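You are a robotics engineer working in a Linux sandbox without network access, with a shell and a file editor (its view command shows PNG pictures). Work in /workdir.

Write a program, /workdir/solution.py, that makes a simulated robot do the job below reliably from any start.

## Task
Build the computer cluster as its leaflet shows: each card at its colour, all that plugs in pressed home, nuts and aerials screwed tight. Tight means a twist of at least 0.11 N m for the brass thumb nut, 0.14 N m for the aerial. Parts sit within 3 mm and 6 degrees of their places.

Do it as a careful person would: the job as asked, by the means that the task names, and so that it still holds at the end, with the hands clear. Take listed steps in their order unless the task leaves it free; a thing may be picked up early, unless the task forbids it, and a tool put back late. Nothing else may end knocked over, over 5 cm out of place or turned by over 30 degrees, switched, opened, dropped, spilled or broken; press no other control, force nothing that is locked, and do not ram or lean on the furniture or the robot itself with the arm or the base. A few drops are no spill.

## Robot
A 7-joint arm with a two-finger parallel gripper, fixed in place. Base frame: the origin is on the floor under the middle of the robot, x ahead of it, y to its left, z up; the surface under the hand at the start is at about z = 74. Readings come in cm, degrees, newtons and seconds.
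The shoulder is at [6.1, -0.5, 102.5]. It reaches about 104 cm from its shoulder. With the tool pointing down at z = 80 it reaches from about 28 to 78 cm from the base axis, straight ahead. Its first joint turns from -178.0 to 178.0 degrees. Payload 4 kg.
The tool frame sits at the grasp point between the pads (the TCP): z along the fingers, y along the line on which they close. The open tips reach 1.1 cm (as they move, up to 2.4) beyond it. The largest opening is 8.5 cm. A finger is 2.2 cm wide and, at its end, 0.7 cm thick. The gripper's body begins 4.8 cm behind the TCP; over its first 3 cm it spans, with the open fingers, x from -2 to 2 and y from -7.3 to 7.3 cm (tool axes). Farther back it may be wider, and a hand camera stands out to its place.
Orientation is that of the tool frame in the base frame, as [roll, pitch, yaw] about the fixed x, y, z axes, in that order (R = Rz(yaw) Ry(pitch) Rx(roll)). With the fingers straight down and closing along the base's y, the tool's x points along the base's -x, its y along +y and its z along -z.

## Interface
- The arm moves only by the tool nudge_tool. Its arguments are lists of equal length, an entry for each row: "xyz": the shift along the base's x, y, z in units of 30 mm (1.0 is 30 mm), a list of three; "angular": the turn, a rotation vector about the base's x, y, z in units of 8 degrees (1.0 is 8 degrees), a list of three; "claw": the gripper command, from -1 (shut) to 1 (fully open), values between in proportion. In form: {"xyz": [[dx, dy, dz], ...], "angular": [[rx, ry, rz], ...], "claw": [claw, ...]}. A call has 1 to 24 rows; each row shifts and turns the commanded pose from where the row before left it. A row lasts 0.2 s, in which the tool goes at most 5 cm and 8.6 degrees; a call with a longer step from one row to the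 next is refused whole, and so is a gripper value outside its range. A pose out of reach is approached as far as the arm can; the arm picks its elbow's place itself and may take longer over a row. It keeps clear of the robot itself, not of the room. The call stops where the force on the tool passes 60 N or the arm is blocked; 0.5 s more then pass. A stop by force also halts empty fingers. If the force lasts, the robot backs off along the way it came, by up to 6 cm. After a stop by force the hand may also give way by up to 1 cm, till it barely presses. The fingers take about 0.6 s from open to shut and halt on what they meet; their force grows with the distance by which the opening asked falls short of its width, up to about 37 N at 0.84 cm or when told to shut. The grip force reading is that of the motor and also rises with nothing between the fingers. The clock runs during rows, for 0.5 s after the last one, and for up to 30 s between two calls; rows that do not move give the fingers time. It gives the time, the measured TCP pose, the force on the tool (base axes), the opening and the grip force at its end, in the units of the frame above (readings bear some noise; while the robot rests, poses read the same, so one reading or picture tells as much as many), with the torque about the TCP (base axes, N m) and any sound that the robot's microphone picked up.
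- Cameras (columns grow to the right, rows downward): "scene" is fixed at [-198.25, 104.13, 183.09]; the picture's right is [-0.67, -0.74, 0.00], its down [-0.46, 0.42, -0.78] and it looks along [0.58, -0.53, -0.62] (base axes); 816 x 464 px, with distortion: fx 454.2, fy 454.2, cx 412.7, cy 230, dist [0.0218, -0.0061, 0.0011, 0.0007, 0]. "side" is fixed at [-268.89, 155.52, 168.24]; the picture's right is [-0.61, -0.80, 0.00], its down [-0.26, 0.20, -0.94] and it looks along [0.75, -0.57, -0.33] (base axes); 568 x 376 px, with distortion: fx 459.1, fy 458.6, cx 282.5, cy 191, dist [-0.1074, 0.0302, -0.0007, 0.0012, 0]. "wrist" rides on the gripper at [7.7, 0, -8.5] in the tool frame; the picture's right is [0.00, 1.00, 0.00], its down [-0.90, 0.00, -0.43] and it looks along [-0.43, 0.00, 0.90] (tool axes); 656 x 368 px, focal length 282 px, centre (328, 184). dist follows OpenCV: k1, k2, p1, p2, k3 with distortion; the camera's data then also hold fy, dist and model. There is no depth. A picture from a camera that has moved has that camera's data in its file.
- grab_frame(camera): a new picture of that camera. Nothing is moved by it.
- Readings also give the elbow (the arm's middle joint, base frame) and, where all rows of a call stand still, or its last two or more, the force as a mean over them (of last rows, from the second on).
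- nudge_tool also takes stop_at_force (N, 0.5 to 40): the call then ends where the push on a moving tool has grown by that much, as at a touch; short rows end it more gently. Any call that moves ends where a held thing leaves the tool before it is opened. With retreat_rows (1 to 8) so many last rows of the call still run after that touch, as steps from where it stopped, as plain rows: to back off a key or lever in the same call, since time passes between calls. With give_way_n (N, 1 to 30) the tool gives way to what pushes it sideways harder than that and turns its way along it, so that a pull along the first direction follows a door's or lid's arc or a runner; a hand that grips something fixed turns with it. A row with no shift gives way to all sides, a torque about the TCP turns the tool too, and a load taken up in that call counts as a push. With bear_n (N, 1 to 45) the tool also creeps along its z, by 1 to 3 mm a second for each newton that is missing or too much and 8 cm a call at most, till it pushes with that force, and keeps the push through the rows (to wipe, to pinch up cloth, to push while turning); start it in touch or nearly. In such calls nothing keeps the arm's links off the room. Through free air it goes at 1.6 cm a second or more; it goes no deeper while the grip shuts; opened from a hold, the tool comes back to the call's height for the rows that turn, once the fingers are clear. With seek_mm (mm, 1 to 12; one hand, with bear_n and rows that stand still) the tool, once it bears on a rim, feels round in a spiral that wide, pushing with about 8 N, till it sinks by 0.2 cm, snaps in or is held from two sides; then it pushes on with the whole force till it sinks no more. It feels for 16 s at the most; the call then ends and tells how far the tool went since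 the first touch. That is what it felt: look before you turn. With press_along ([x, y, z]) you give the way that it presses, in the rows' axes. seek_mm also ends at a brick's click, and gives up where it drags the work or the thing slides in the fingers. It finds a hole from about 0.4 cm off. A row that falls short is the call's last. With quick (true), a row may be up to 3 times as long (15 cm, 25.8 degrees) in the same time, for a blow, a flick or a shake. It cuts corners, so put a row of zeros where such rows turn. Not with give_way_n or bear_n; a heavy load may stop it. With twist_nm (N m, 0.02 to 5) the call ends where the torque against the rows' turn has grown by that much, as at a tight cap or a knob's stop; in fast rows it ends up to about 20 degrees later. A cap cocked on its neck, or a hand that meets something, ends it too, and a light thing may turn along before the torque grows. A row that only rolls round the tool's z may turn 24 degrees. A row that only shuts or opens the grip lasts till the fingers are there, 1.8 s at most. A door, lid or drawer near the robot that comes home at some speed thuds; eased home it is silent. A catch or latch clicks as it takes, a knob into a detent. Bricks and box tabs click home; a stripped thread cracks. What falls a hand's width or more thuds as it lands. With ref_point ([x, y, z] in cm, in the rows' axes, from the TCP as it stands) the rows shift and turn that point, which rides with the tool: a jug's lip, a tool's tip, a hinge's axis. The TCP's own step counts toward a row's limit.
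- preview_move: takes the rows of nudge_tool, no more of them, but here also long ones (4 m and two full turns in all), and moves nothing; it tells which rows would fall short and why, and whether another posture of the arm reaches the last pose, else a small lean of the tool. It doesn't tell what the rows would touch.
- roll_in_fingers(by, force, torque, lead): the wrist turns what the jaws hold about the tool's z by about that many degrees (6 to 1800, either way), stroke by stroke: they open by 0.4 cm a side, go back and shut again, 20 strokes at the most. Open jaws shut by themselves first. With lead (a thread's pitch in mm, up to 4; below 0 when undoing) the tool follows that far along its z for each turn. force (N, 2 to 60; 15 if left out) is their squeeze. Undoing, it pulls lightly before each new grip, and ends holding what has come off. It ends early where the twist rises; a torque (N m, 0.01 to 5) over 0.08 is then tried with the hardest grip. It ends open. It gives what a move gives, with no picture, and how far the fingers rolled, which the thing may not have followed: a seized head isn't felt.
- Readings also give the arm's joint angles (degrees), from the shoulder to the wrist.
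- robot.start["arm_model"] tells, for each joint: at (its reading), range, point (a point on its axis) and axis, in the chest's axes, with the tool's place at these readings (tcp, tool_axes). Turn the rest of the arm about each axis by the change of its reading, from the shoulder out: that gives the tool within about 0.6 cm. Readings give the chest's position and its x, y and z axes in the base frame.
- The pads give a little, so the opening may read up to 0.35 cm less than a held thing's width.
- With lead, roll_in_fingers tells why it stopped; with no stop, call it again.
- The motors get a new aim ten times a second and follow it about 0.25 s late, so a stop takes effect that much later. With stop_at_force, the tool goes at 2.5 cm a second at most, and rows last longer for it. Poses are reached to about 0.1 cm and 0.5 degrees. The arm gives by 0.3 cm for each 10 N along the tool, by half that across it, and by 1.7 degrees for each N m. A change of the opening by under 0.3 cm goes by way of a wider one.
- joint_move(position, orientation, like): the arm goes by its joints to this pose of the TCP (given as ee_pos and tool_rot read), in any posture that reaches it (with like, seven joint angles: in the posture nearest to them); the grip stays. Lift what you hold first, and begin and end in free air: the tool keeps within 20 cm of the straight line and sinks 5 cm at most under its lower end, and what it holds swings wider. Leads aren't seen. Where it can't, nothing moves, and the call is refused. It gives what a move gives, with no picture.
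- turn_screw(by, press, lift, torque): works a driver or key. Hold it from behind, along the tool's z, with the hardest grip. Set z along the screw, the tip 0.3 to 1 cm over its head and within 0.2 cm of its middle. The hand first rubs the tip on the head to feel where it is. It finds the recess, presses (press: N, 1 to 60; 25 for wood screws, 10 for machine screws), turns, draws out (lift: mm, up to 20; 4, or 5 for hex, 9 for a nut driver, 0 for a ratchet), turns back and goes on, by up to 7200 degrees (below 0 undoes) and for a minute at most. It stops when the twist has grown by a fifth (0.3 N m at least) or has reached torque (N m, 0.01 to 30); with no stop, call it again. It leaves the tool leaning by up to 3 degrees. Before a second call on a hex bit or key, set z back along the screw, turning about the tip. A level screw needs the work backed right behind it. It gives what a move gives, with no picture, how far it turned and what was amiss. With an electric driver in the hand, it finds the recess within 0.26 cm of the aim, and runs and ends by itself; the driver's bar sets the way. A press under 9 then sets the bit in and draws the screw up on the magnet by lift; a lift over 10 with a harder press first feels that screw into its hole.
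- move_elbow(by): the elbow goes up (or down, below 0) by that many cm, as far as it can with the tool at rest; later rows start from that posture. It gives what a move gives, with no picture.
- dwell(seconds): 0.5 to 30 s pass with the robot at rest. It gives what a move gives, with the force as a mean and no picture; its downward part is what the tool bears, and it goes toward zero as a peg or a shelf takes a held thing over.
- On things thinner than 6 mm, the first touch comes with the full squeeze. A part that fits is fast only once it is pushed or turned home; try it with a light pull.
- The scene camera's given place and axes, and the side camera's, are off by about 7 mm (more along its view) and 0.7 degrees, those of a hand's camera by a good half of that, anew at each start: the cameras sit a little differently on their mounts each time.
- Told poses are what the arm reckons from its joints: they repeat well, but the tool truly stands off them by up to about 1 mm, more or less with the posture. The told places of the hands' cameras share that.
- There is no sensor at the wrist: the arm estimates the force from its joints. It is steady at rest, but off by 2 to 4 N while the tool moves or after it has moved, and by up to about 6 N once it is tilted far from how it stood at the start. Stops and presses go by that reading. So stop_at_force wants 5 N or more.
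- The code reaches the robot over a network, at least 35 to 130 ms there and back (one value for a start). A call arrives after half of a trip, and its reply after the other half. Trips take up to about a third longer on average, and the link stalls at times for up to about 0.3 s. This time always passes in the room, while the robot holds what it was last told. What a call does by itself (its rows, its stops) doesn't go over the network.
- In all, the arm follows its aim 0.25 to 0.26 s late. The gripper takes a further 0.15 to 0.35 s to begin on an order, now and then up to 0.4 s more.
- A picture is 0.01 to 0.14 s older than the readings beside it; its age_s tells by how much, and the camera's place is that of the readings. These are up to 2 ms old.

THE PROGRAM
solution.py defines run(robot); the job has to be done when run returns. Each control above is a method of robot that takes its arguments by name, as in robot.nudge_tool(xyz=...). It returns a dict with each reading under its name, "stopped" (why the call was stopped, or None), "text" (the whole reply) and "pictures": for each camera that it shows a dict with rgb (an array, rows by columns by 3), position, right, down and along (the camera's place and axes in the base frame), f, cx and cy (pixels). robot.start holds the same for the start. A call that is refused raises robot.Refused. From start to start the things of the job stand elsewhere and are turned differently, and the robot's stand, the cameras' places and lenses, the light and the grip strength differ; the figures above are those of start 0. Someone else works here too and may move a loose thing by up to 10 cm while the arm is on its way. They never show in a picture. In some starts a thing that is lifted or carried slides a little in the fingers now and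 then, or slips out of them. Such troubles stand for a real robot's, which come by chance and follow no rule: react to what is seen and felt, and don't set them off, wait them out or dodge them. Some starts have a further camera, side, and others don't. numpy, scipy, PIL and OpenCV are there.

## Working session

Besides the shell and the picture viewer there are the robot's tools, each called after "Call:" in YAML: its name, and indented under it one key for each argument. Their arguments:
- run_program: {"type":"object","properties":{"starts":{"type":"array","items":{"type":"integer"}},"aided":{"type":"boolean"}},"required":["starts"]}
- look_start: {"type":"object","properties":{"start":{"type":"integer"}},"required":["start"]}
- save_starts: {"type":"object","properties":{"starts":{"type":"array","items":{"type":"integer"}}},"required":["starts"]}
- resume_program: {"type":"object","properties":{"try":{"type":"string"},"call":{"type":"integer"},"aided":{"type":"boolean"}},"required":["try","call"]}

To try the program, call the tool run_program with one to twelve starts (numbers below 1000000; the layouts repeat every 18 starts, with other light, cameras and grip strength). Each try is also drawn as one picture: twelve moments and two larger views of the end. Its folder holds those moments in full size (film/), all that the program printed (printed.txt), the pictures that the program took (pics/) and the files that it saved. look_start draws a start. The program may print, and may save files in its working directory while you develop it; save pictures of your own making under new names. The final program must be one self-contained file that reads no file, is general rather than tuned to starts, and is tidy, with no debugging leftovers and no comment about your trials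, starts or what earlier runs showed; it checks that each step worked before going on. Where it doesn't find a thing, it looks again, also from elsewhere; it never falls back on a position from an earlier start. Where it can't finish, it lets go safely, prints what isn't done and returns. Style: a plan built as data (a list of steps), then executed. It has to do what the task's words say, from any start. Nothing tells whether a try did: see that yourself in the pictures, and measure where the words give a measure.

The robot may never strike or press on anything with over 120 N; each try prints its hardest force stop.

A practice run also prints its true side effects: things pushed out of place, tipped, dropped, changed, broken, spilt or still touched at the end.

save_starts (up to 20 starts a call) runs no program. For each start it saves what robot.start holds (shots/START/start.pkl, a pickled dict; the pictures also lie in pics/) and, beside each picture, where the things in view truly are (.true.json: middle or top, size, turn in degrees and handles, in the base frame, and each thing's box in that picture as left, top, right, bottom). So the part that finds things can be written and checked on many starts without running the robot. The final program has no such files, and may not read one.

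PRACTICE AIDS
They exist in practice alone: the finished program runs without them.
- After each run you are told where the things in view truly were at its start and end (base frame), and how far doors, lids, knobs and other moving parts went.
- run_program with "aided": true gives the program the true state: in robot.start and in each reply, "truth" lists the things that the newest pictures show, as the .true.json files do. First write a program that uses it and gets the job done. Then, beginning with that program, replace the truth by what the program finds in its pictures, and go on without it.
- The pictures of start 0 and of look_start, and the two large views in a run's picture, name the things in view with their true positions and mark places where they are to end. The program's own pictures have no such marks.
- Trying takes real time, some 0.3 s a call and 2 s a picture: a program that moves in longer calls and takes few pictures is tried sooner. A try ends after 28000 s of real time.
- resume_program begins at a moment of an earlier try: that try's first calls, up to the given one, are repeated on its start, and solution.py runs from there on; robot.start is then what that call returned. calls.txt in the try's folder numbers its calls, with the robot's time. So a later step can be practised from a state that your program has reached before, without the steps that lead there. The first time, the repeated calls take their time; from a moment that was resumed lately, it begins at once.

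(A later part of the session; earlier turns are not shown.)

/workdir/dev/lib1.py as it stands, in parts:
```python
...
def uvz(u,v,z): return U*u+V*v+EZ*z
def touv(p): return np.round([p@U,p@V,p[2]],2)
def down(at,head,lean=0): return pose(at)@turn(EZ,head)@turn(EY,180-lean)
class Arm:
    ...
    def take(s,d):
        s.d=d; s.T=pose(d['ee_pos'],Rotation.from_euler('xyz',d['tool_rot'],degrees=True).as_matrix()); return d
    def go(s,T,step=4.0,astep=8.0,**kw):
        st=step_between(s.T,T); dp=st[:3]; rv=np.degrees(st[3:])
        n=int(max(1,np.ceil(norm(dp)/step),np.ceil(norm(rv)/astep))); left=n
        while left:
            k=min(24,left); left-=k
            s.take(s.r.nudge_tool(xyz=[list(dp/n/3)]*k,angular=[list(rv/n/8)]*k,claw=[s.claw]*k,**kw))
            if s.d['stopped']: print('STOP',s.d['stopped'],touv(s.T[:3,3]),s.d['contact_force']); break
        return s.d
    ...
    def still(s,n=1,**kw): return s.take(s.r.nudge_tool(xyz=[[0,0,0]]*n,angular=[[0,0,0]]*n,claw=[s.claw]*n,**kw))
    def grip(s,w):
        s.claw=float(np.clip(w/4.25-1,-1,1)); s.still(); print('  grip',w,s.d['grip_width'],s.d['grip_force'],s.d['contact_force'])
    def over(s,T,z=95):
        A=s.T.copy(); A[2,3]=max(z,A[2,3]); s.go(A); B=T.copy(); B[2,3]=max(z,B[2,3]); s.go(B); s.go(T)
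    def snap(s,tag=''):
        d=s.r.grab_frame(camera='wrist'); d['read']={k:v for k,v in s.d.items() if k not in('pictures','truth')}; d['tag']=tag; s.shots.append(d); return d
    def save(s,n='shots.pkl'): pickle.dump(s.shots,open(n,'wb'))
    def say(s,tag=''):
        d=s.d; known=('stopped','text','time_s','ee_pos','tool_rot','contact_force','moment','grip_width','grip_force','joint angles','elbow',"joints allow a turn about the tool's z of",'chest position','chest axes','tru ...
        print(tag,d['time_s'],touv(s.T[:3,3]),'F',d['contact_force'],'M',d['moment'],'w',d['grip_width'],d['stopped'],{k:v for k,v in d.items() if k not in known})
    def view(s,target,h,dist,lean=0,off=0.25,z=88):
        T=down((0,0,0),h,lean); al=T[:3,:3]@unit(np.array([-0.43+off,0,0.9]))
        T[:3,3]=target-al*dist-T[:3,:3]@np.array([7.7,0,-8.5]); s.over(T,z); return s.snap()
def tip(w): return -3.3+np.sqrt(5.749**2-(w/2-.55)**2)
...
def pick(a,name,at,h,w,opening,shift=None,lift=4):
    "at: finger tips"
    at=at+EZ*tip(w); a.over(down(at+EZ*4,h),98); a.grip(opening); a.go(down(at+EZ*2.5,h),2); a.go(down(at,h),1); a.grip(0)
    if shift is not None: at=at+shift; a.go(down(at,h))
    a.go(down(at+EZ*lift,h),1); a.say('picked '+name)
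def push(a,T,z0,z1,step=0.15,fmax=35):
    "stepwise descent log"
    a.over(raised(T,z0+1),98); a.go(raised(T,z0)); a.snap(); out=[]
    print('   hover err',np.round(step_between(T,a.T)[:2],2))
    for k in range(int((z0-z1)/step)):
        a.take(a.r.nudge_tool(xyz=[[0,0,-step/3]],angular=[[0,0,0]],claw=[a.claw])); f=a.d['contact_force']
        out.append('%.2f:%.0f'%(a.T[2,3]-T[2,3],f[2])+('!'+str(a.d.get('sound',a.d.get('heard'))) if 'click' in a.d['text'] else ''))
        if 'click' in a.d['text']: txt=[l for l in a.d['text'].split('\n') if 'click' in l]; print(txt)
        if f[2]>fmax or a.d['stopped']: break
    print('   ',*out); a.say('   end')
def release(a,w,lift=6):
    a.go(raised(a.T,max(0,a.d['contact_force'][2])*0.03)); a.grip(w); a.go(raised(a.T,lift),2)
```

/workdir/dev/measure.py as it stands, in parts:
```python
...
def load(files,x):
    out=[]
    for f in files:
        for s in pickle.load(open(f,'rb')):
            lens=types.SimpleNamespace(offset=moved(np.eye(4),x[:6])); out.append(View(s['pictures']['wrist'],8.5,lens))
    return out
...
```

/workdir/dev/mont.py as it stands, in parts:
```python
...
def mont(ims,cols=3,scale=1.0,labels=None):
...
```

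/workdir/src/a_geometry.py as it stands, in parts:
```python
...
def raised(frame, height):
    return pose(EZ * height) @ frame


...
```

```bash
cd /workdir; grep -v "grip" runs/006_start11/printed.txt | head -24 | cut -c1-330; python3 -c "
import sys,glob,cv2,pickle; sys.path.insert(0,'dev'); from mont import mont
S=pickle.load(open('runs/006_start11/shots.pkl','rb'))
ims=[s['pictures']['wrist']['rgb'][::-1,::-1,::-1] for s in S]
cv2.imwrite('v/a.png',mont(ims,3,0.9,list(range(len(ims)))))
"
```

```text
table 10.8 [-16.02  40.32  76.37] F [-0.5, -1.2, 6.4] M [0.05, -0.07, 0.1] w 0.0 None {'mean force': [-0.33, -0.56, 4.23]}
table 13.0 [-16.02  40.31  76.36] F [-1.5, -4.8, 16.5] M [0.07, -0.15, 0.1] w 0.0 None {'mean force': [-1.46, -4.19, 15.23]}
board 19.7 [-4.   60.38 77.43] F [-1.0, -0.4, 6.1] M [-0.22, 0.23, 0.14] w 0.0 None {'mean force': [-0.73, 0.15, 3.26]}
board 21.8 [-4.   60.38 77.43] F [-3.8, -3.5, 16.0] M [-0.31, 0.21, 0.14] w 0.0 None {'mean force': [-3.43, -3.23, 14.87]}
bay 28.2 [ 9.42 52.98 79.54] F [0.9, 0.6, 5.2] M [0.09, 0.07, 0.15] w 0.0 None {'mean force': [0.36, 0.67, 2.7]}
bay 30.4 [ 9.42 52.98 79.52] F [-0.6, -2.3, 16.3] M [0.01, 0.23, 0.1] w 0.0 None {'mean force': [-0.29, -2.12, 15.03]}
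picked power 43.3 [ 1.85 67.27 81.57] F [-1.4, 1.1, -2.2] M [-0.23, -0.17, 0.13] w 2.59 None {}
   hover err [-0.01  0.  ]
    1.12:-0 0.98:0 0.84:1 0.79:2 0.70:3 0.65:6 0.64:9 0.53:9 0.43:12 0.26:10 0.09:11 0.09:13 0.09:17 0.09:20 0.09:22 0.08:26 0.08:28 0.07:32
   end 64.1 [-9.22 46.09 78.87] F [-2.1, -4.0, 32.2] M [-0.29, -0.05, 0.05] w 2.59 None {}
picked radio 79.9 [18.34 30.53 81.48] F [-0.3, -0.8, -2.7] M [0.0, 0.02, 0.13] w 2.4 None {}
   hover err [ 0.02 -0.01]
    1.18:-1 1.06:-0 0.80:1 0.71:-1 0.68:2 0.64:3 0.58:5 0.55:8 0.40:9 0.33:11 0.17:10 -0.02:10 -0.02:14 -0.02:17 -0.02:20 -0.03:24 -0.03:26 -0.03:28
   end 100.3 [ 1.29 46.05 78.58] F [-2.2, -4.5, 28.2] M [-0.01, -0.09, 0.04] w 2.4 None {}
picked filter 118.2 [25.4  61.48 85.33] F [0.2, -0.2, -1.8] M [-0.06, 0.0, 0.09] w 0.81 None {}
   hover err [-0.06 -0.08]
    1.79:1 1.70:1 1.56:-1 1.42:-1 1.31:-1 1.08:0 0.95:0 0.84:1 0.70:0 0.56:0 0.33:-0 0.22:0 0.12:2 -0.12:1 -0.16:2 -0.16:5 -0.17:6 -0.17:8 -0.17:11 -0.17:14 -0.17:15 -0.18:19 -0.18:21
   end 142.4 [-17.43  52.88  81.97] F [-1.1, -3.6, 20.6] M [-0.37, 0.1, 0.08] w 0.81 None {}
picked fan 157.0 [-9.07 67.42 84.33] F [-0.4, -0.2, -2.5] M [-0.05, -0.09, -0.02] w 2.0 None {}
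   hover err [0.01 0.05]
    1.94:-0 1.76:-1 1.59:0 1.57:1 1.42:2 1.31:3 1.29:6 1.27:7 0.87:4 0.75:6 0.57:7 0.57:9 0.57:11 0.56:14 0.55:15 0.54:18 0.54:20 0.52:23 0.50:24 0.48:26 0.46:29 0.45:31 0.43:32
   end 180.2 [-14.37  52.93  81.86] F [-4.0, -1.8, 32.3] M [-1.29, 0.06, 0.14] w 2.0 None {}
picked drive 198.1 [17.32 61.44 86.07] F [-1.0, 1.0, -1.5] M [-0.05, -0.15, 0.0] w 0.81 None {}
   hover err [-0.   -0.03]
```

View /workdir/v/a.png

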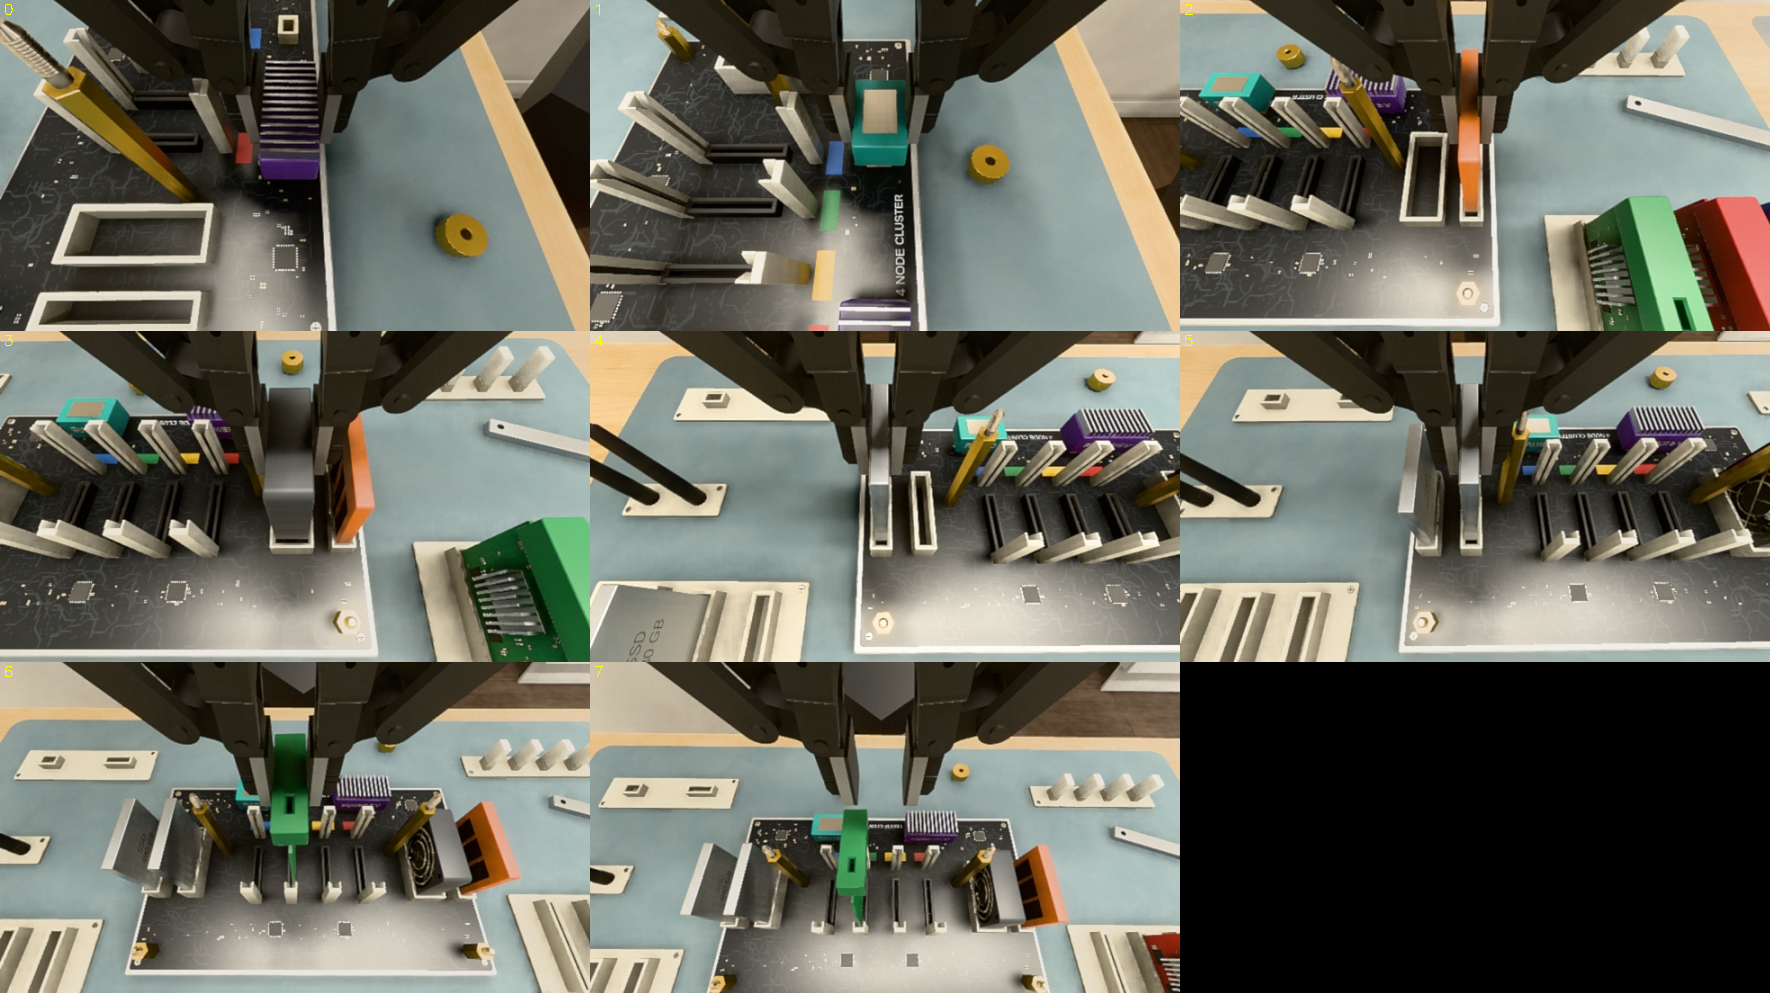

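```bash
cd /workdir; awk '$2>263 && $2<272' runs/006_start11/calls.txt; cat > solution.py <<'EOF'
exec(open('/workdir/dev/lib1.py').read())
def ch(x,y,z=0): return uvz(-3.96+x,52.68+y,74+z)
def seek(a,T,z0,f=25,mm=3):
    a.over(raised(T,z0+1),98); a.go(raised(T,z0)); a.snap(); t=a.d['time_s']
    a.still(1,bear_n=f,seek_mm=mm); a.say('   seek %.2f %.1fs'%(a.T[2,3]-T[2,3],a.d['time_s']-t))
def run(robot):
    a=Arm(robot); a.claw=-.5
    for k,x in ((3,1.6),(2,-4.8),(1,4.8),(0,-1.6)):
        pick(a,'card',uvz(-30.53+(k-1.5)*3.6+.36,59.37,74.4+7.0),-135,1.6,2.3,-U*.36); T=down(ch(x,0,1.1+7.0+tip(1.6)),-135)
        if k==3:
            seek(a,T,4.7,6); print(a.d['text']); push(a,T,1.5,-1.5)
        else: seek(a,T,4.7,30)
        release(a,2.2)
    d=a.view(ch(0,0,2),-135,26)
    for t in d['truth']:
        if 'card' in t['name'] or 'chas' in t['name']: print(t['name'],touv(t['centre']-ch(0,0)),t['yaw'],t['tilt'],t['foot_top_z'])
    a.save()
EOF
sed -i "s/    a.over(raised(T,z0+1),98); a.go(raised(T,z0)); a.snap(); out/    a.go(raised(T,z0)); out/; s/; print('  grip',w,s.d\['grip_width'\],s.d\['grip_force'\],s.d\['contact_force'\])//" dev/lib1.py
```

```text
244 263.3 s nudge_tool
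245 264.1 s nudge_tool
246 264.8 s nudge_tool
247 265.6 s nudge_tool
248 267.6 s nudge_tool
249 268.8 s nudge_tool
250 270.0 s nudge_tool
```

Call:
resume_program:
  try: "006_start11"
  call: 249
  aided: true

```text
start 11: the program ran to its end; ended at 417 s after 97 calls; force stops 0; side effects: none; picture: runs/007_start11/film.png
truly, at the start (base frame, cm): cluster chassis middle [34.6, 40.3, 79.6], turned -45.0 degrees; dust filter middle [61.4, 25.6, 77.9], turned -45.0 degrees; cluster fan middle [41.2, 54.2, 77.0], turned -87.0 degrees; locking bar middle [6.0, 61.8, 74.4], turned 115.0 degrees; red computer card middle [21.9, 62.2, 78.6], turned -45.0 degrees; boot stick middle [3.1, 53.5, 76.2], turned -45.0 degrees; yellow computer card middle [16.8, 67.3, 78.6], turned -45.0 degrees; boot stick middle [5.5, 51.1, 76.2], turned -45.0 degrees; green computer card middle [24.5, 59.7, 78.6], turned -45.0 degrees; boot stick middle [7.9, 48.6, 76.2], turned -45.0 degrees; blue computer card middle [19.4, 64.8, 78.6], turned -45.0 degrees; boot stick middle [10.3, 46.2, 76.2], turned -45.0 degrees; storage drive middle [55.7, 31.3, 78.3], turned -45.0 degrees; storage drive middle [58.5, 28.4, 78.3], turned -45.0 degrees; power module middle [49.0, 46.4, 75.7], turned -67.0 degrees; radio module middle [34.7, 8.7, 75.3], turned -111.0 degrees
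truly, at the end (base frame, cm): cluster chassis middle [34.6, 40.1, 79.6], turned -45.0 degrees; dust filter middle [25.1, 49.6, 78.6], turned -45.0 degrees; cluster fan middle [27.4, 47.3, 78.1], turned -45.0 degrees; locking bar middle [6.0, 61.8, 74.4], turned 115.0 degrees; red computer card middle [31.2, 43.5, 79.4], turned -45.0 degrees; boot stick middle [3.1, 53.5, 76.2], turned -45.0 degrees; yellow computer card middle [33.5, 41.2, 79.4], turned -45.0 degrees; boot stick middle [5.5, 51.1, 76.2], turned -45.0 degrees; green computer card middle [35.8, 38.9, 79.4], turned -45.0 degrees; boot stick middle [7.9, 48.6, 76.2], turned -45.0 degrees; blue computer card middle [38.0, 36.7, 79.4], turned -45.0 degrees; boot stick middle [10.3, 46.2, 76.2], turned -45.0 degrees; storage drive middle [44.1, 30.7, 79.0], turned -45.0 degrees; storage drive middle [41.9, 32.8, 79.0], turned -45.0 degrees; power module middle [26.0, 38.9, 76.9], turned -45.0 degrees; radio module middle [33.4, 31.6, 76.5], turned -45.0 degrees
rip_force: 40.5
joint angles: [61.2, 36.7, 14.2, 94.1, -11.5, 50.9, 1.0]
elbow: [18.58, 21.9, 136.12]
joints allow a turn about the tool's z of: [220.0, -240.0]
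the tool went since the first touch: [-0.03, 0.01, -0.19]
chest position: [-0.0, 0.01, 102.49]
chest axes: [[1.0, 0.0, 0.0002], [0.0, 1.0, 0.0], [-0.0002, 0.0, 1.0]]
   hover err [ 0.06 -0.08]
    0.97:-2 0.95:2 0.91:3 0.86:5 0.78:7 0.76:8 0.74:12 0.73:15 0.72:18 0.52:17 0.50:18 0.14:16 0.14:18 0.14:20 0.14:24 0.14:25 0.14:28 0.14:30 0.13:34 0.13:36
   end 325.3 [-2.27 52.66 84.67] F [-11.4, -6.2, 35.9] M [-0.42, 0.18, 0.28] w 1.59 None {}
picked card 341.2 [-28.86  59.28  87.81] F [0.5, 0.6, -2.1] M [-0.16, 0.08, 0.07] w 1.59 None {}
   seek 0.19 7.8s 353.8 [-8.77 52.74 84.73] F [-0.1, -0.5, 1.8] M [0.09, -0.31, 0.11] w 1.59 stopped in row 1: it sank and bears again, or is held from two sides; the commanded pose is now the measured one {'mean force': [1.6, -0.35, 6.16], 'the tool went since the first touch': [-0.02, 0.11, -0.6], 'heard': 'snap', 'stopped in row 1': 'it sank and bears again, or is held from two sides; the commanded pose is now the measured one'}
picked card 368.2 [-32.46  59.33  87.85] F [-0.6, 0.9, -0.7] M [-0.12, -0.13, 0.01] w 1.59 None {}
   seek 0.09 6.8s 380.3 [ 0.88 52.69 84.63] F [1.6, 0.3, 1.3] M [-0.19, -0.02, 0.05] w 1.59 stopped in row 1: it sank and bears again, or is held from two sides; the commanded pose is now the measured one {'mean force': [0.3, -0.98, 6.67], 'the tool went since the first touch': [-0.02, 0.04, -0.61], 'heard': 'snap', 'stopped in row 1': 'it sank and bears again, or is held from two sides; the commanded pose is now the measured one'}
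picked card 394.6 [-36.06  59.3   87.89] F [0.0, 1.3, -2.0] M [-0.29, 0.07, 0.11] w 1.59 None {}
   seek 0.03 11.5s 411.5 [-5.59 52.74 84.57] F [-0.2, -0.3, 1.3] M [-0.24, -0.19, 0.0] w 1.59 stopped in row 1: it sank and bears again, or is held from two sides; the commanded pose is now the measured one {'mean force': [-0.55, -0.72, 7.27], 'the tool went since the first touch': [-0.08, 0.12, -0.61], 'heard': 'snap', 'stopped in row 1': 'it sank and bears again, or is held from two sides; the commanded pose is now the measured one'}
cluster chassis [0.07 0.14 5.6 ] -45.0 0 [74.0, 85.2]
red computer card [-4.74  0.14  5.4 ] -45.0 1 [75.2, 83.6]
yellow computer card [-1.48  0.14  5.4 ] -45.0 0 [75.2, 83.6]
green computer card [1.77 0.14 5.4 ] -45.0 1 [75.2, 83.6]
blue computer card [4.88 0.14 5.4 ] -45.0 0 [75.2, 83.6]
```

```bash
cd /workdir; tail -2 runs/007_start11/calls.txt; cat >> dev/lib1.py <<'EOF'
def seek(a,T,z0,f=25,mm=3):
    a.over(raised(T,z0+1),98); a.go(raised(T,z0)); a.snap(); t=a.d['time_s']
    a.still(1,bear_n=f,seek_mm=mm); a.say('   seek %.2f %.1fs'%(a.T[2,3]-T[2,3],a.d['time_s']-t))
def tru(a,d,*names):
    for t in d['truth']:
        if any(n in t['name'] for n in names): print(t['name'],touv(t['centre']-ch(0,0)),t['yaw'],t['tilt'],t['foot_top_z'],{k:v for k,v in t.items() if k not in('name','centre','yaw','tilt','foot_top_z','size','box')})
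EOF
sed -i "s/if k not in known})/if k not in known and not k.startswith('stopped')})/" dev/lib1.py
cat > solution.py <<'EOF'
exec(open('/workdir/dev/lib1.py').read())
def ch(x,y,z=0): return uvz(-3.92+x,52.69+y,74+z)
def run(robot):
    a=Arm(robot); a.claw=-.5
    pick(a,'bar',uvz(-39.415,47.81,74.1),-64.7,1.5,3); T=down(ch(0,-1.4,9.6+.1+tip(1.5)),-45); seek(a,T,2.0,10); release(a,2.5,3); tru(a,a.snap(),'bar','chas')
    pick(a,'nut',uvz(0.447,39.488,74.3),-135,2.2,3.6); T=down(ch(7.8,-1.4,10.4+.3+tip(2.2)),-135); seek(a,T,1.2,8); tru(a,a.snap(),'nut')
    for k in range(8):
        a.take(robot.roll_in_fingers(by=360,torque=0.16,lead=1.0)); a.say('roll %.2f'%(a.T[2,3]-T[2,3])); tru(a,a.snap(),'nut')
        if k==0: print(a.d['text'])
        if a.d['stopped']: break
    a.claw=0; a.still(); a.go(raised(a.T,4)); tru(a,a.snap(),'nut','chas')
    a.save()
EOF
```

```text
345 416.9 s nudge_tool
346 417.0 s grab_frame
```

Call:
resume_program:
  try: "007_start11"
  call: 346
  aided: true

```text
start 11: the program ran to its end; ended at 677 s after 50 calls; force stops 0; side effects: none; picture: runs/008_start11/film.png
truly, at the start (base frame, cm): cluster chassis middle [34.6, 40.3, 79.6], turned -45.0 degrees; dust filter middle [61.4, 25.6, 77.9], turned -45.0 degrees; cluster fan middle [41.2, 54.2, 77.0], turned -87.0 degrees; locking bar middle [6.0, 61.8, 74.4], turned 115.0 degrees; red computer card middle [21.9, 62.2, 78.6], turned -45.0 degrees; boot stick middle [3.1, 53.5, 76.2], turned -45.0 degrees; yellow computer card middle [16.8, 67.3, 78.6], turned -45.0 degrees; boot stick middle [5.5, 51.1, 76.2], turned -45.0 degrees; green computer card middle [24.5, 59.7, 78.6], turned -45.0 degrees; boot stick middle [7.9, 48.6, 76.2], turned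 -45.0 degrees; blue computer card middle [19.4, 64.8, 78.6], turned -45.0 degrees; boot stick middle [10.3, 46.2, 76.2], turned -45.0 degrees; storage drive middle [55.7, 31.3, 78.3], turned -45.0 degrees; storage drive middle [58.5, 28.4, 78.3], turned -45.0 degrees; power module middle [49.0, 46.4, 75.7], turned -67.0 degrees; radio module middle [34.7, 8.7, 75.3], turned -111.0 degrees
truly, at the end (base frame, cm): cluster chassis middle [34.6, 40.1, 79.6], turned -45.0 degrees; dust filter middle [25.1, 49.5, 78.6], turned -45.0 degrees; cluster fan middle [27.4, 47.3, 78.1], turned -45.0 degrees; locking bar middle [33.5, 39.1, 84.0], turned 135.0 degrees; red computer card middle [31.2, 43.4, 79.4], turned -45.0 degrees; boot stick middle [3.1, 53.5, 76.2], turned -45.0 degrees; yellow computer card middle [33.5, 41.2, 79.4], turned -45.0 degrees; boot stick middle [5.5, 51.1, 76.2], turned -45.0 degrees; green computer card middle [35.8, 38.9, 79.4], turned -45.0 degrees; boot stick middle [7.9, 48.6, 76.2], turned -45.0 degrees; blue computer card middle [38.0, 36.7, 79.4], turned -45.0 degrees; boot stick middle [10.3, 46.2, 76.2], turned -45.0 degrees; storage drive middle [44.1, 30.6, 79.0], turned -45.0 degrees; storage drive middle [41.9, 32.7, 79.0], turned -45.0 degrees; power module middle [26.0, 38.9, 76.9], turned -45.0 degrees; radio module middle [33.4, 31.5, 76.5], turned -45.0 degrees
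None {}
   seek 0.00 12.8s 448.0 [-3.92 51.29 86.15] F [0.7, 2.0, 0.9] M [-0.16, 0.11, 0.01] w 1.51 stopped in row 1: it sank and bears again, or is held from two sides; the commanded pose is now the measured one {'mean force': [-0.63, 0.32, 6.58], 'the tool went since the first touch': [-0.12, -0.01, -0.02]}
cluster chassis [-0.04  0.06  5.6 ] -45.0 0 [74.0, 85.2] {}
locking bar [-0.04 -1.35 10.  ] 135.0 0 [83.6, 84.4] {}
picked nut 463.9 [ 0.4  39.51 80.72] F [-0.5, 0.2, -0.8] M [-0.09, -0.06, 0.0] w 2.16 None {}
   seek 0.51 6.9s 475.8 [ 3.89 51.17 87.63] F [-1.3, 0.2, 0.7] M [-0.27, -0.03, 0.1] w 2.13 stopped in row 1: it sank and bears again, or is held from two sides; the commanded pose is now the measured one {'mean force': [-1.25, -0.87, 7.79], 'the tool went since the first touch': [-0.07, -0.07, -0.02]}
roll 0.50 497.8 [ 3.87 51.34 87.62] F [-0.1, 0.0, 0.5] M [0.04, 0.05, 0.17] w 3.21 None {'mean force': [-0.43, 0.41, 0.31], 'fingers rolled': 360.0, 'strokes': 3}
time_s: 497.8
ee_pos: [39.04, 33.57, 87.62]
tool_rot: [-179.4, 1.1, -134.8]
contact_force: [-0.1, 0.0, 0.5]
mean force: [-0.43, 0.41, 0.31]
moment: [0.04, 0.05, 0.17]
grip_width: 3.21
grip_force: 0.1
joint angles: [73.4, 36.6, 43.3, 98.4, -29.1, 55.6, -154.3]
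elbow: [13.91, 24.21, 136.0]
chest position: [0.02, 0.01, 102.49]
chest axes: [[1.0, 0.0, 0.0], [0.0, 1.0, 0.0], [0.0, 0.0, 1.0]]
fingers rolled: 360.0
strokes: 3
roll 0.47 528.9 [ 3.89 51.38 87.59] F [-0.3, 0.8, -0.5] M [-0.13, -0.01, -0.02] w 3.21 None {'mean force': [-0.4, 0.35, 0.19], 'fingers rolled': 360.0, 'strokes': 3}
roll 0.44 560.3 [ 3.86 51.45 87.56] F [-0.7, 0.3, 0.2] M [0.01, -0.05, 0.06] w 3.21 None {'mean force': [-0.59, -0.06, 0.62], 'fingers rolled': 360.0, 'strokes': 3}
roll 0.39 591.7 [ 3.86 51.35 87.51] F [-1.2, 0.9, -0.4] M [-0.19, -0.21, -0.01] w 3.21 None {'mean force': [-0.97, 0.73, -0.45], 'fingers rolled': 360.0, 'strokes': 3}
roll 0.39 622.8 [ 3.88 51.37 87.51] F [0.1, 0.8, 0.2] M [-0.03, 0.06, 0.14] w 3.21 None {'mean force': [-0.28, 0.17, 0.19], 'fingers rolled': 360.0, 'strokes': 3}
roll 0.37 654.3 [ 3.88 51.34 87.49] F [-0.8, 0.8, 1.2] M [-0.06, -0.11, 0.06] w 3.21 None {'mean force': [-0.68, 0.29, 1.2], 'fingers rolled': 360.0, 'strokes': 3}
roll 0.41 674.5 [ 3.87 51.31 87.53] F [0.2, 0.2, 0.1] M [-0.04, 0.01, 0.02] w 3.21 the twist at the wrist rose to the torque asked for {'mean force': [0.2, 0.43, 0.75], 'fingers rolled': 2.0, 'strokes': 2}
cluster chassis [0.03 0.13 5.6 ] -45.0 0 [74.0, 85.2] {}
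```

```bash
cd /workdir; python3 -c "
import sys,glob,cv2,pickle; sys.path.insert(0,'dev'); from mont import mont
S=pickle.load(open('runs/008_start11/shots.pkl','rb'))
ims=[s['pictures']['wrist']['rgb'][::-1,::-1,::-1] for s in S]
import numpy as np
a=mont([ims[0],ims[1],ims[-1]],3,0.9); b=mont([i[60:190,280:390] for i in ims[2:-1]],5,3.2)
cv2.imwrite('v/a.png',np.vstack([a[:,:b.shape[1]],b]))
"; tail -3 runs/008_start11/calls.txt
```

```text
394 675.7 s nudge_tool
395 676.6 s nudge_tool
396 676.7 s grab_frame
```

View /workdir/v/a.png

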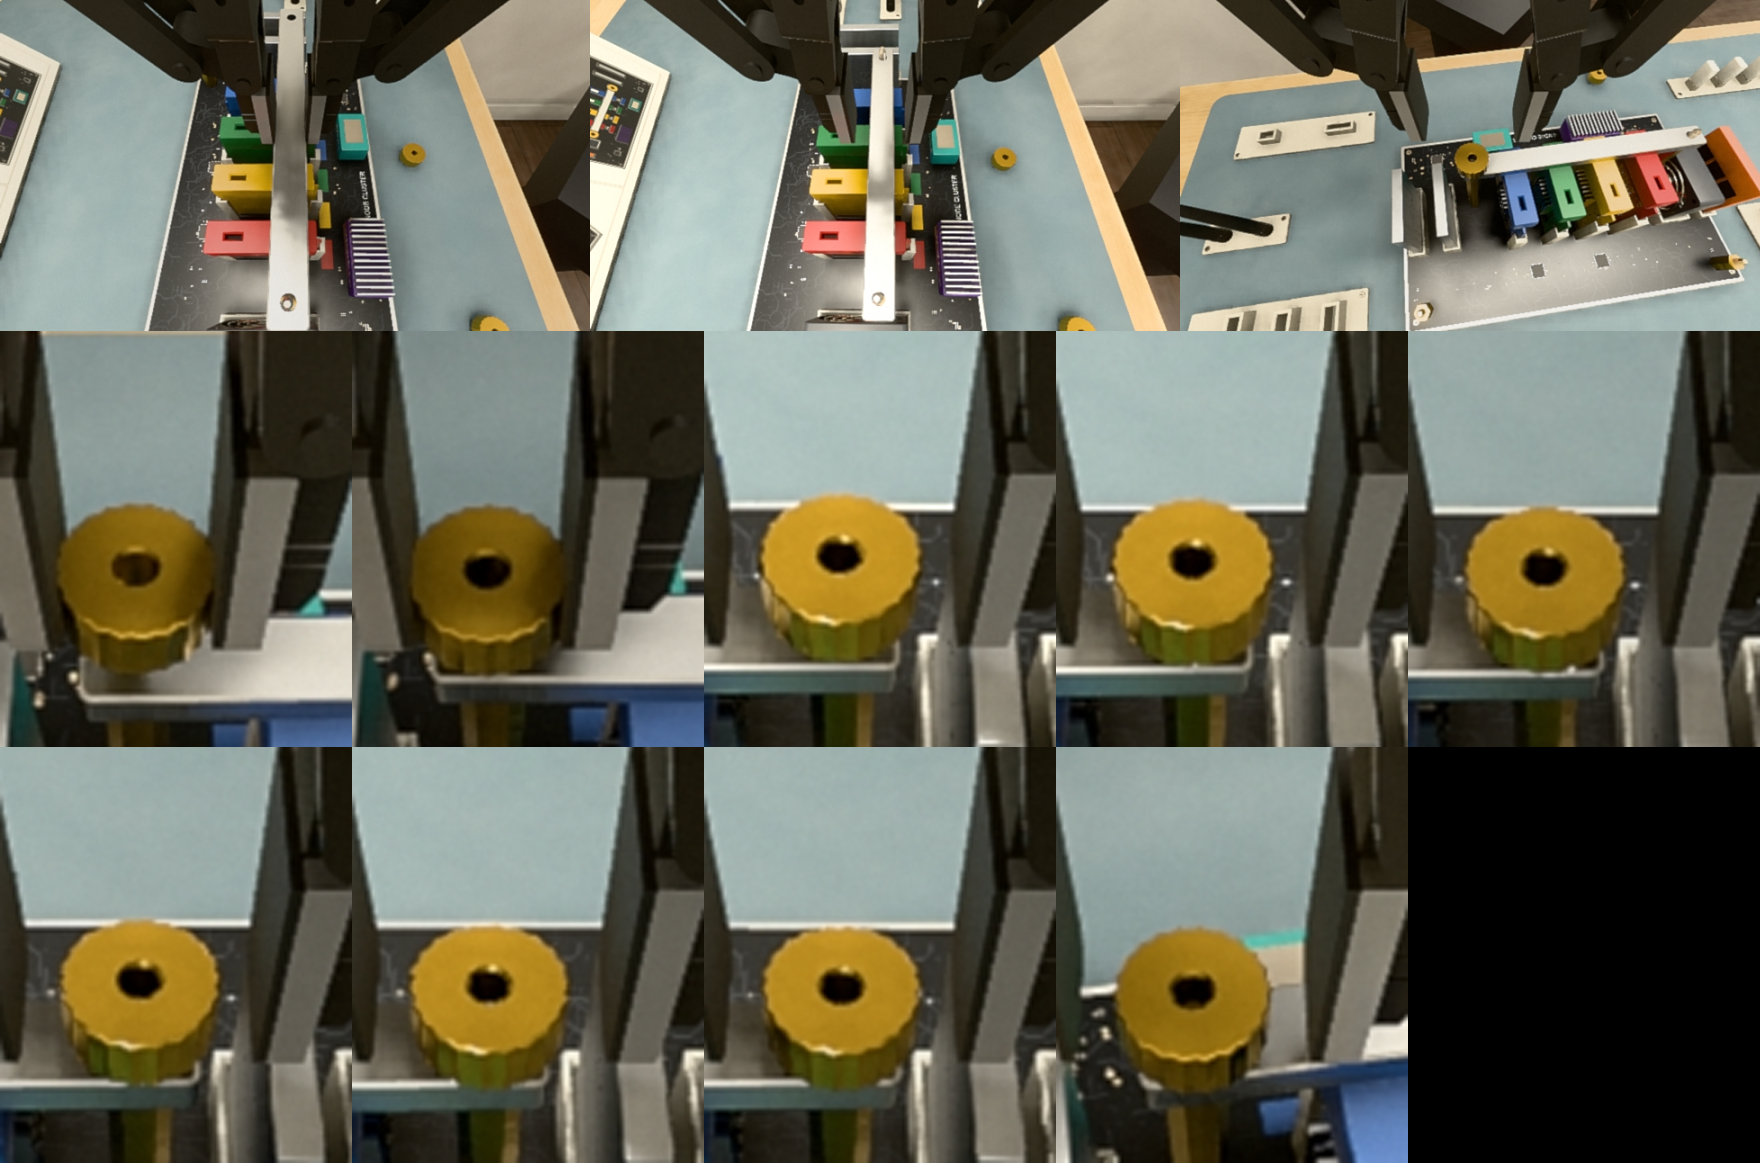

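```bash
cd /workdir && ls && ls dev src runs && cat src/a_geometry.py
```

```text
dev
pics
runs
shots
solution.py
src
start0
v
dev:
ba.py
cal11.pkl
lib0.py
lib1.py
m_chassis.py
m_joint.py
m_parts.py
measure.py
mont.py
ortho.py
par_chassis.pkl
t1.py
x11.npy
x11b.npy

runs:
002_start12
003_start11
004_start11
005_start11
006_start11
007_start11
008_start11

src:
a_geometry.py
c_vision.py
"""Builds the computer cluster as its leaflet shows.

The wrist camera is matched against solid models of the parts to find them, on the table
and in the fingers. The plan (PLAN) lists the leaflet's steps; each is carried out, checked
by force and by sight, and tried again where it did not work. Lengths are in cm.
"""
import itertools
from dataclasses import dataclass, field
from functools import lru_cache

import cv2
import numpy as np
from scipy.spatial.transform import Rotation

# ---------------------------------------------------------------- poses and solids

EX, EY, EZ = np.eye(3)
norm = np.linalg.norm


def pose(at=(0, 0, 0), axes=None):
    result = np.eye(4)
    result[:3, 3] = at
    if axes is not None:
        result[:3, :3] = axes
    return result


def turn(axis, degrees):
    return pose(axes=Rotation.from_rotvec(np.multiply(axis, degrees), degrees=True).as_matrix())


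def inverse(frame):
    return pose(-frame[:3, 3] @ frame[:3, :3], frame[:3, :3].T)


def apply(frame, points):
    return np.asarray(points) @ frame[:3, :3].T + frame[:3, 3]


def moved(frame, step):
    """The frame shifted by step[:3] and turned about its origin by step[3:] (radians)."""
    return pose(frame[:3, 3] + step[:3], cv2.Rodrigues(np.array(step[3:], float))[0] @ frame[:3, :3])


def step_between(start, end):
    """The step for which moved(start, step) is end."""
    rotation = Rotation.from_matrix(end[:3, :3] @ start[:3, :3].T)
    return np.r_[end[:3, 3] - start[:3, 3], rotation.as_rotvec()]


def apart(first, second):
    """Distance and angle (degrees) between two poses."""
    step = step_between(first, second)
    return norm(step[:3]), np.degrees(norm(step[3:]))


def raised(frame, height):
    return pose(EZ * height) @ frame


def unit(vectors):
    return vectors / (norm(vectors, axis=-1, keepdims=True) + 1e-12)


class Solid:
    """A convex body between two counter-clockwise rings of corners."""

    def __init__(self, lower, upper, paint, rounded=False):
        count = len(lower)
        self.paint = paint
        self.corners = np.vstack([lower, upper]).astype(float)
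        ring = np.arange(count)
        onward = (ring + 1) % count
        triples = self.corners[np.vstack([np.c_[ring, onward, ring + count],
                                          [2, 1, 0], [count, count + 1, count + 2]])]
        normals = unit(np.cross(triples[:, 1] - triples[:, 0], triples[:, 2] - triples[:, 0]))
        self.planes = np.c_[normals, -(normals * triples[:, 0]).sum(1)]
        self.edges = self.corners[np.vstack([np.c_[ring, onward], np.c_[ring, onward] + count,
                                             np.c_[onward, onward + count]])]
        self.edge_normals = normals[np.vstack([np.c_[ring, np.full(count, count)],
                                               np.c_[ring, np.full(count, count + 1)],
                                               np.c_[ring, onward]])]
        self.outline_only = np.r_[np.zeros(2 * count, bool), np.full(count, rounded)]


def box(width, depth, bottom, top, paint, x=0.0, y=0.0):
    ring = np.array([[-1, -1], [1, -1], [1, 1], [-1, 1]]) * [width / 2, depth / 2] + [x, y]
    return Solid(np.c_[ring, [bottom] * 4], np.c_[ring, [top] * 4], paint)


def rod(diameter, bottom, top, paint, x=0.0, y=0.0, sides=12, top_diameter=None):
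    """A prism or cone; with more than six sides it stands for a round one."""
    angles = np.arange(sides) * 2 * np.pi / sides
    ring = np.c_[np.cos(angles), np.sin(angles)] / 2
    upper = ring * (top_diameter or diameter) + [x, y]
    return Solid(np.c_[ring * diameter + [x, y], [bottom] * sides], np.c_[upper, [top] * sides],
                 paint, rounded=sides > 6)


def pocket(width, depth, wall, bottom, top, paint, x=0.0, y=0.0):
    """Four walls round an opening of the given width and depth."""
    return [solid for side in (-1, 1) for solid in (
        box(wall, depth + 2 * wall, bottom, top, paint, x + side * (width + wall) / 2, y),
        box(width, wall, bottom, top, paint, x, y + side * (depth + wall) / 2))]


class Shape:
    """Several solids as one rigid body, in arrays."""
    FACES = 14

    def __init__(self, solids):
        self.solids = solids
        self.planes = np.array([np.resize(s.planes, (self.FACES, 4)) for s in solids])
        self.corners = np.array([np.resize(s.corners, (2 * self.FACES, 3)) for s in solids])
        self.edges = np.vstack([s.edges for s in solids])
        self.edge_normals = np.vstack([s.edge_normals for s in solids])
        self.outline_only = np.concatenate([s.outline_only for s in solids])
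        self.edge_solid = np.repeat(np.arange(len(solids)), [len(s.edges) for s in solids])
        self.paints = np.array([s.paint for s in solids], float)
        self.low, self.high = self.corners.min((0, 1)), self.corners.max((0, 1))
        self.middle = (self.low + self.high) / 2
        self.radius = norm(self.high - self.middle)
```

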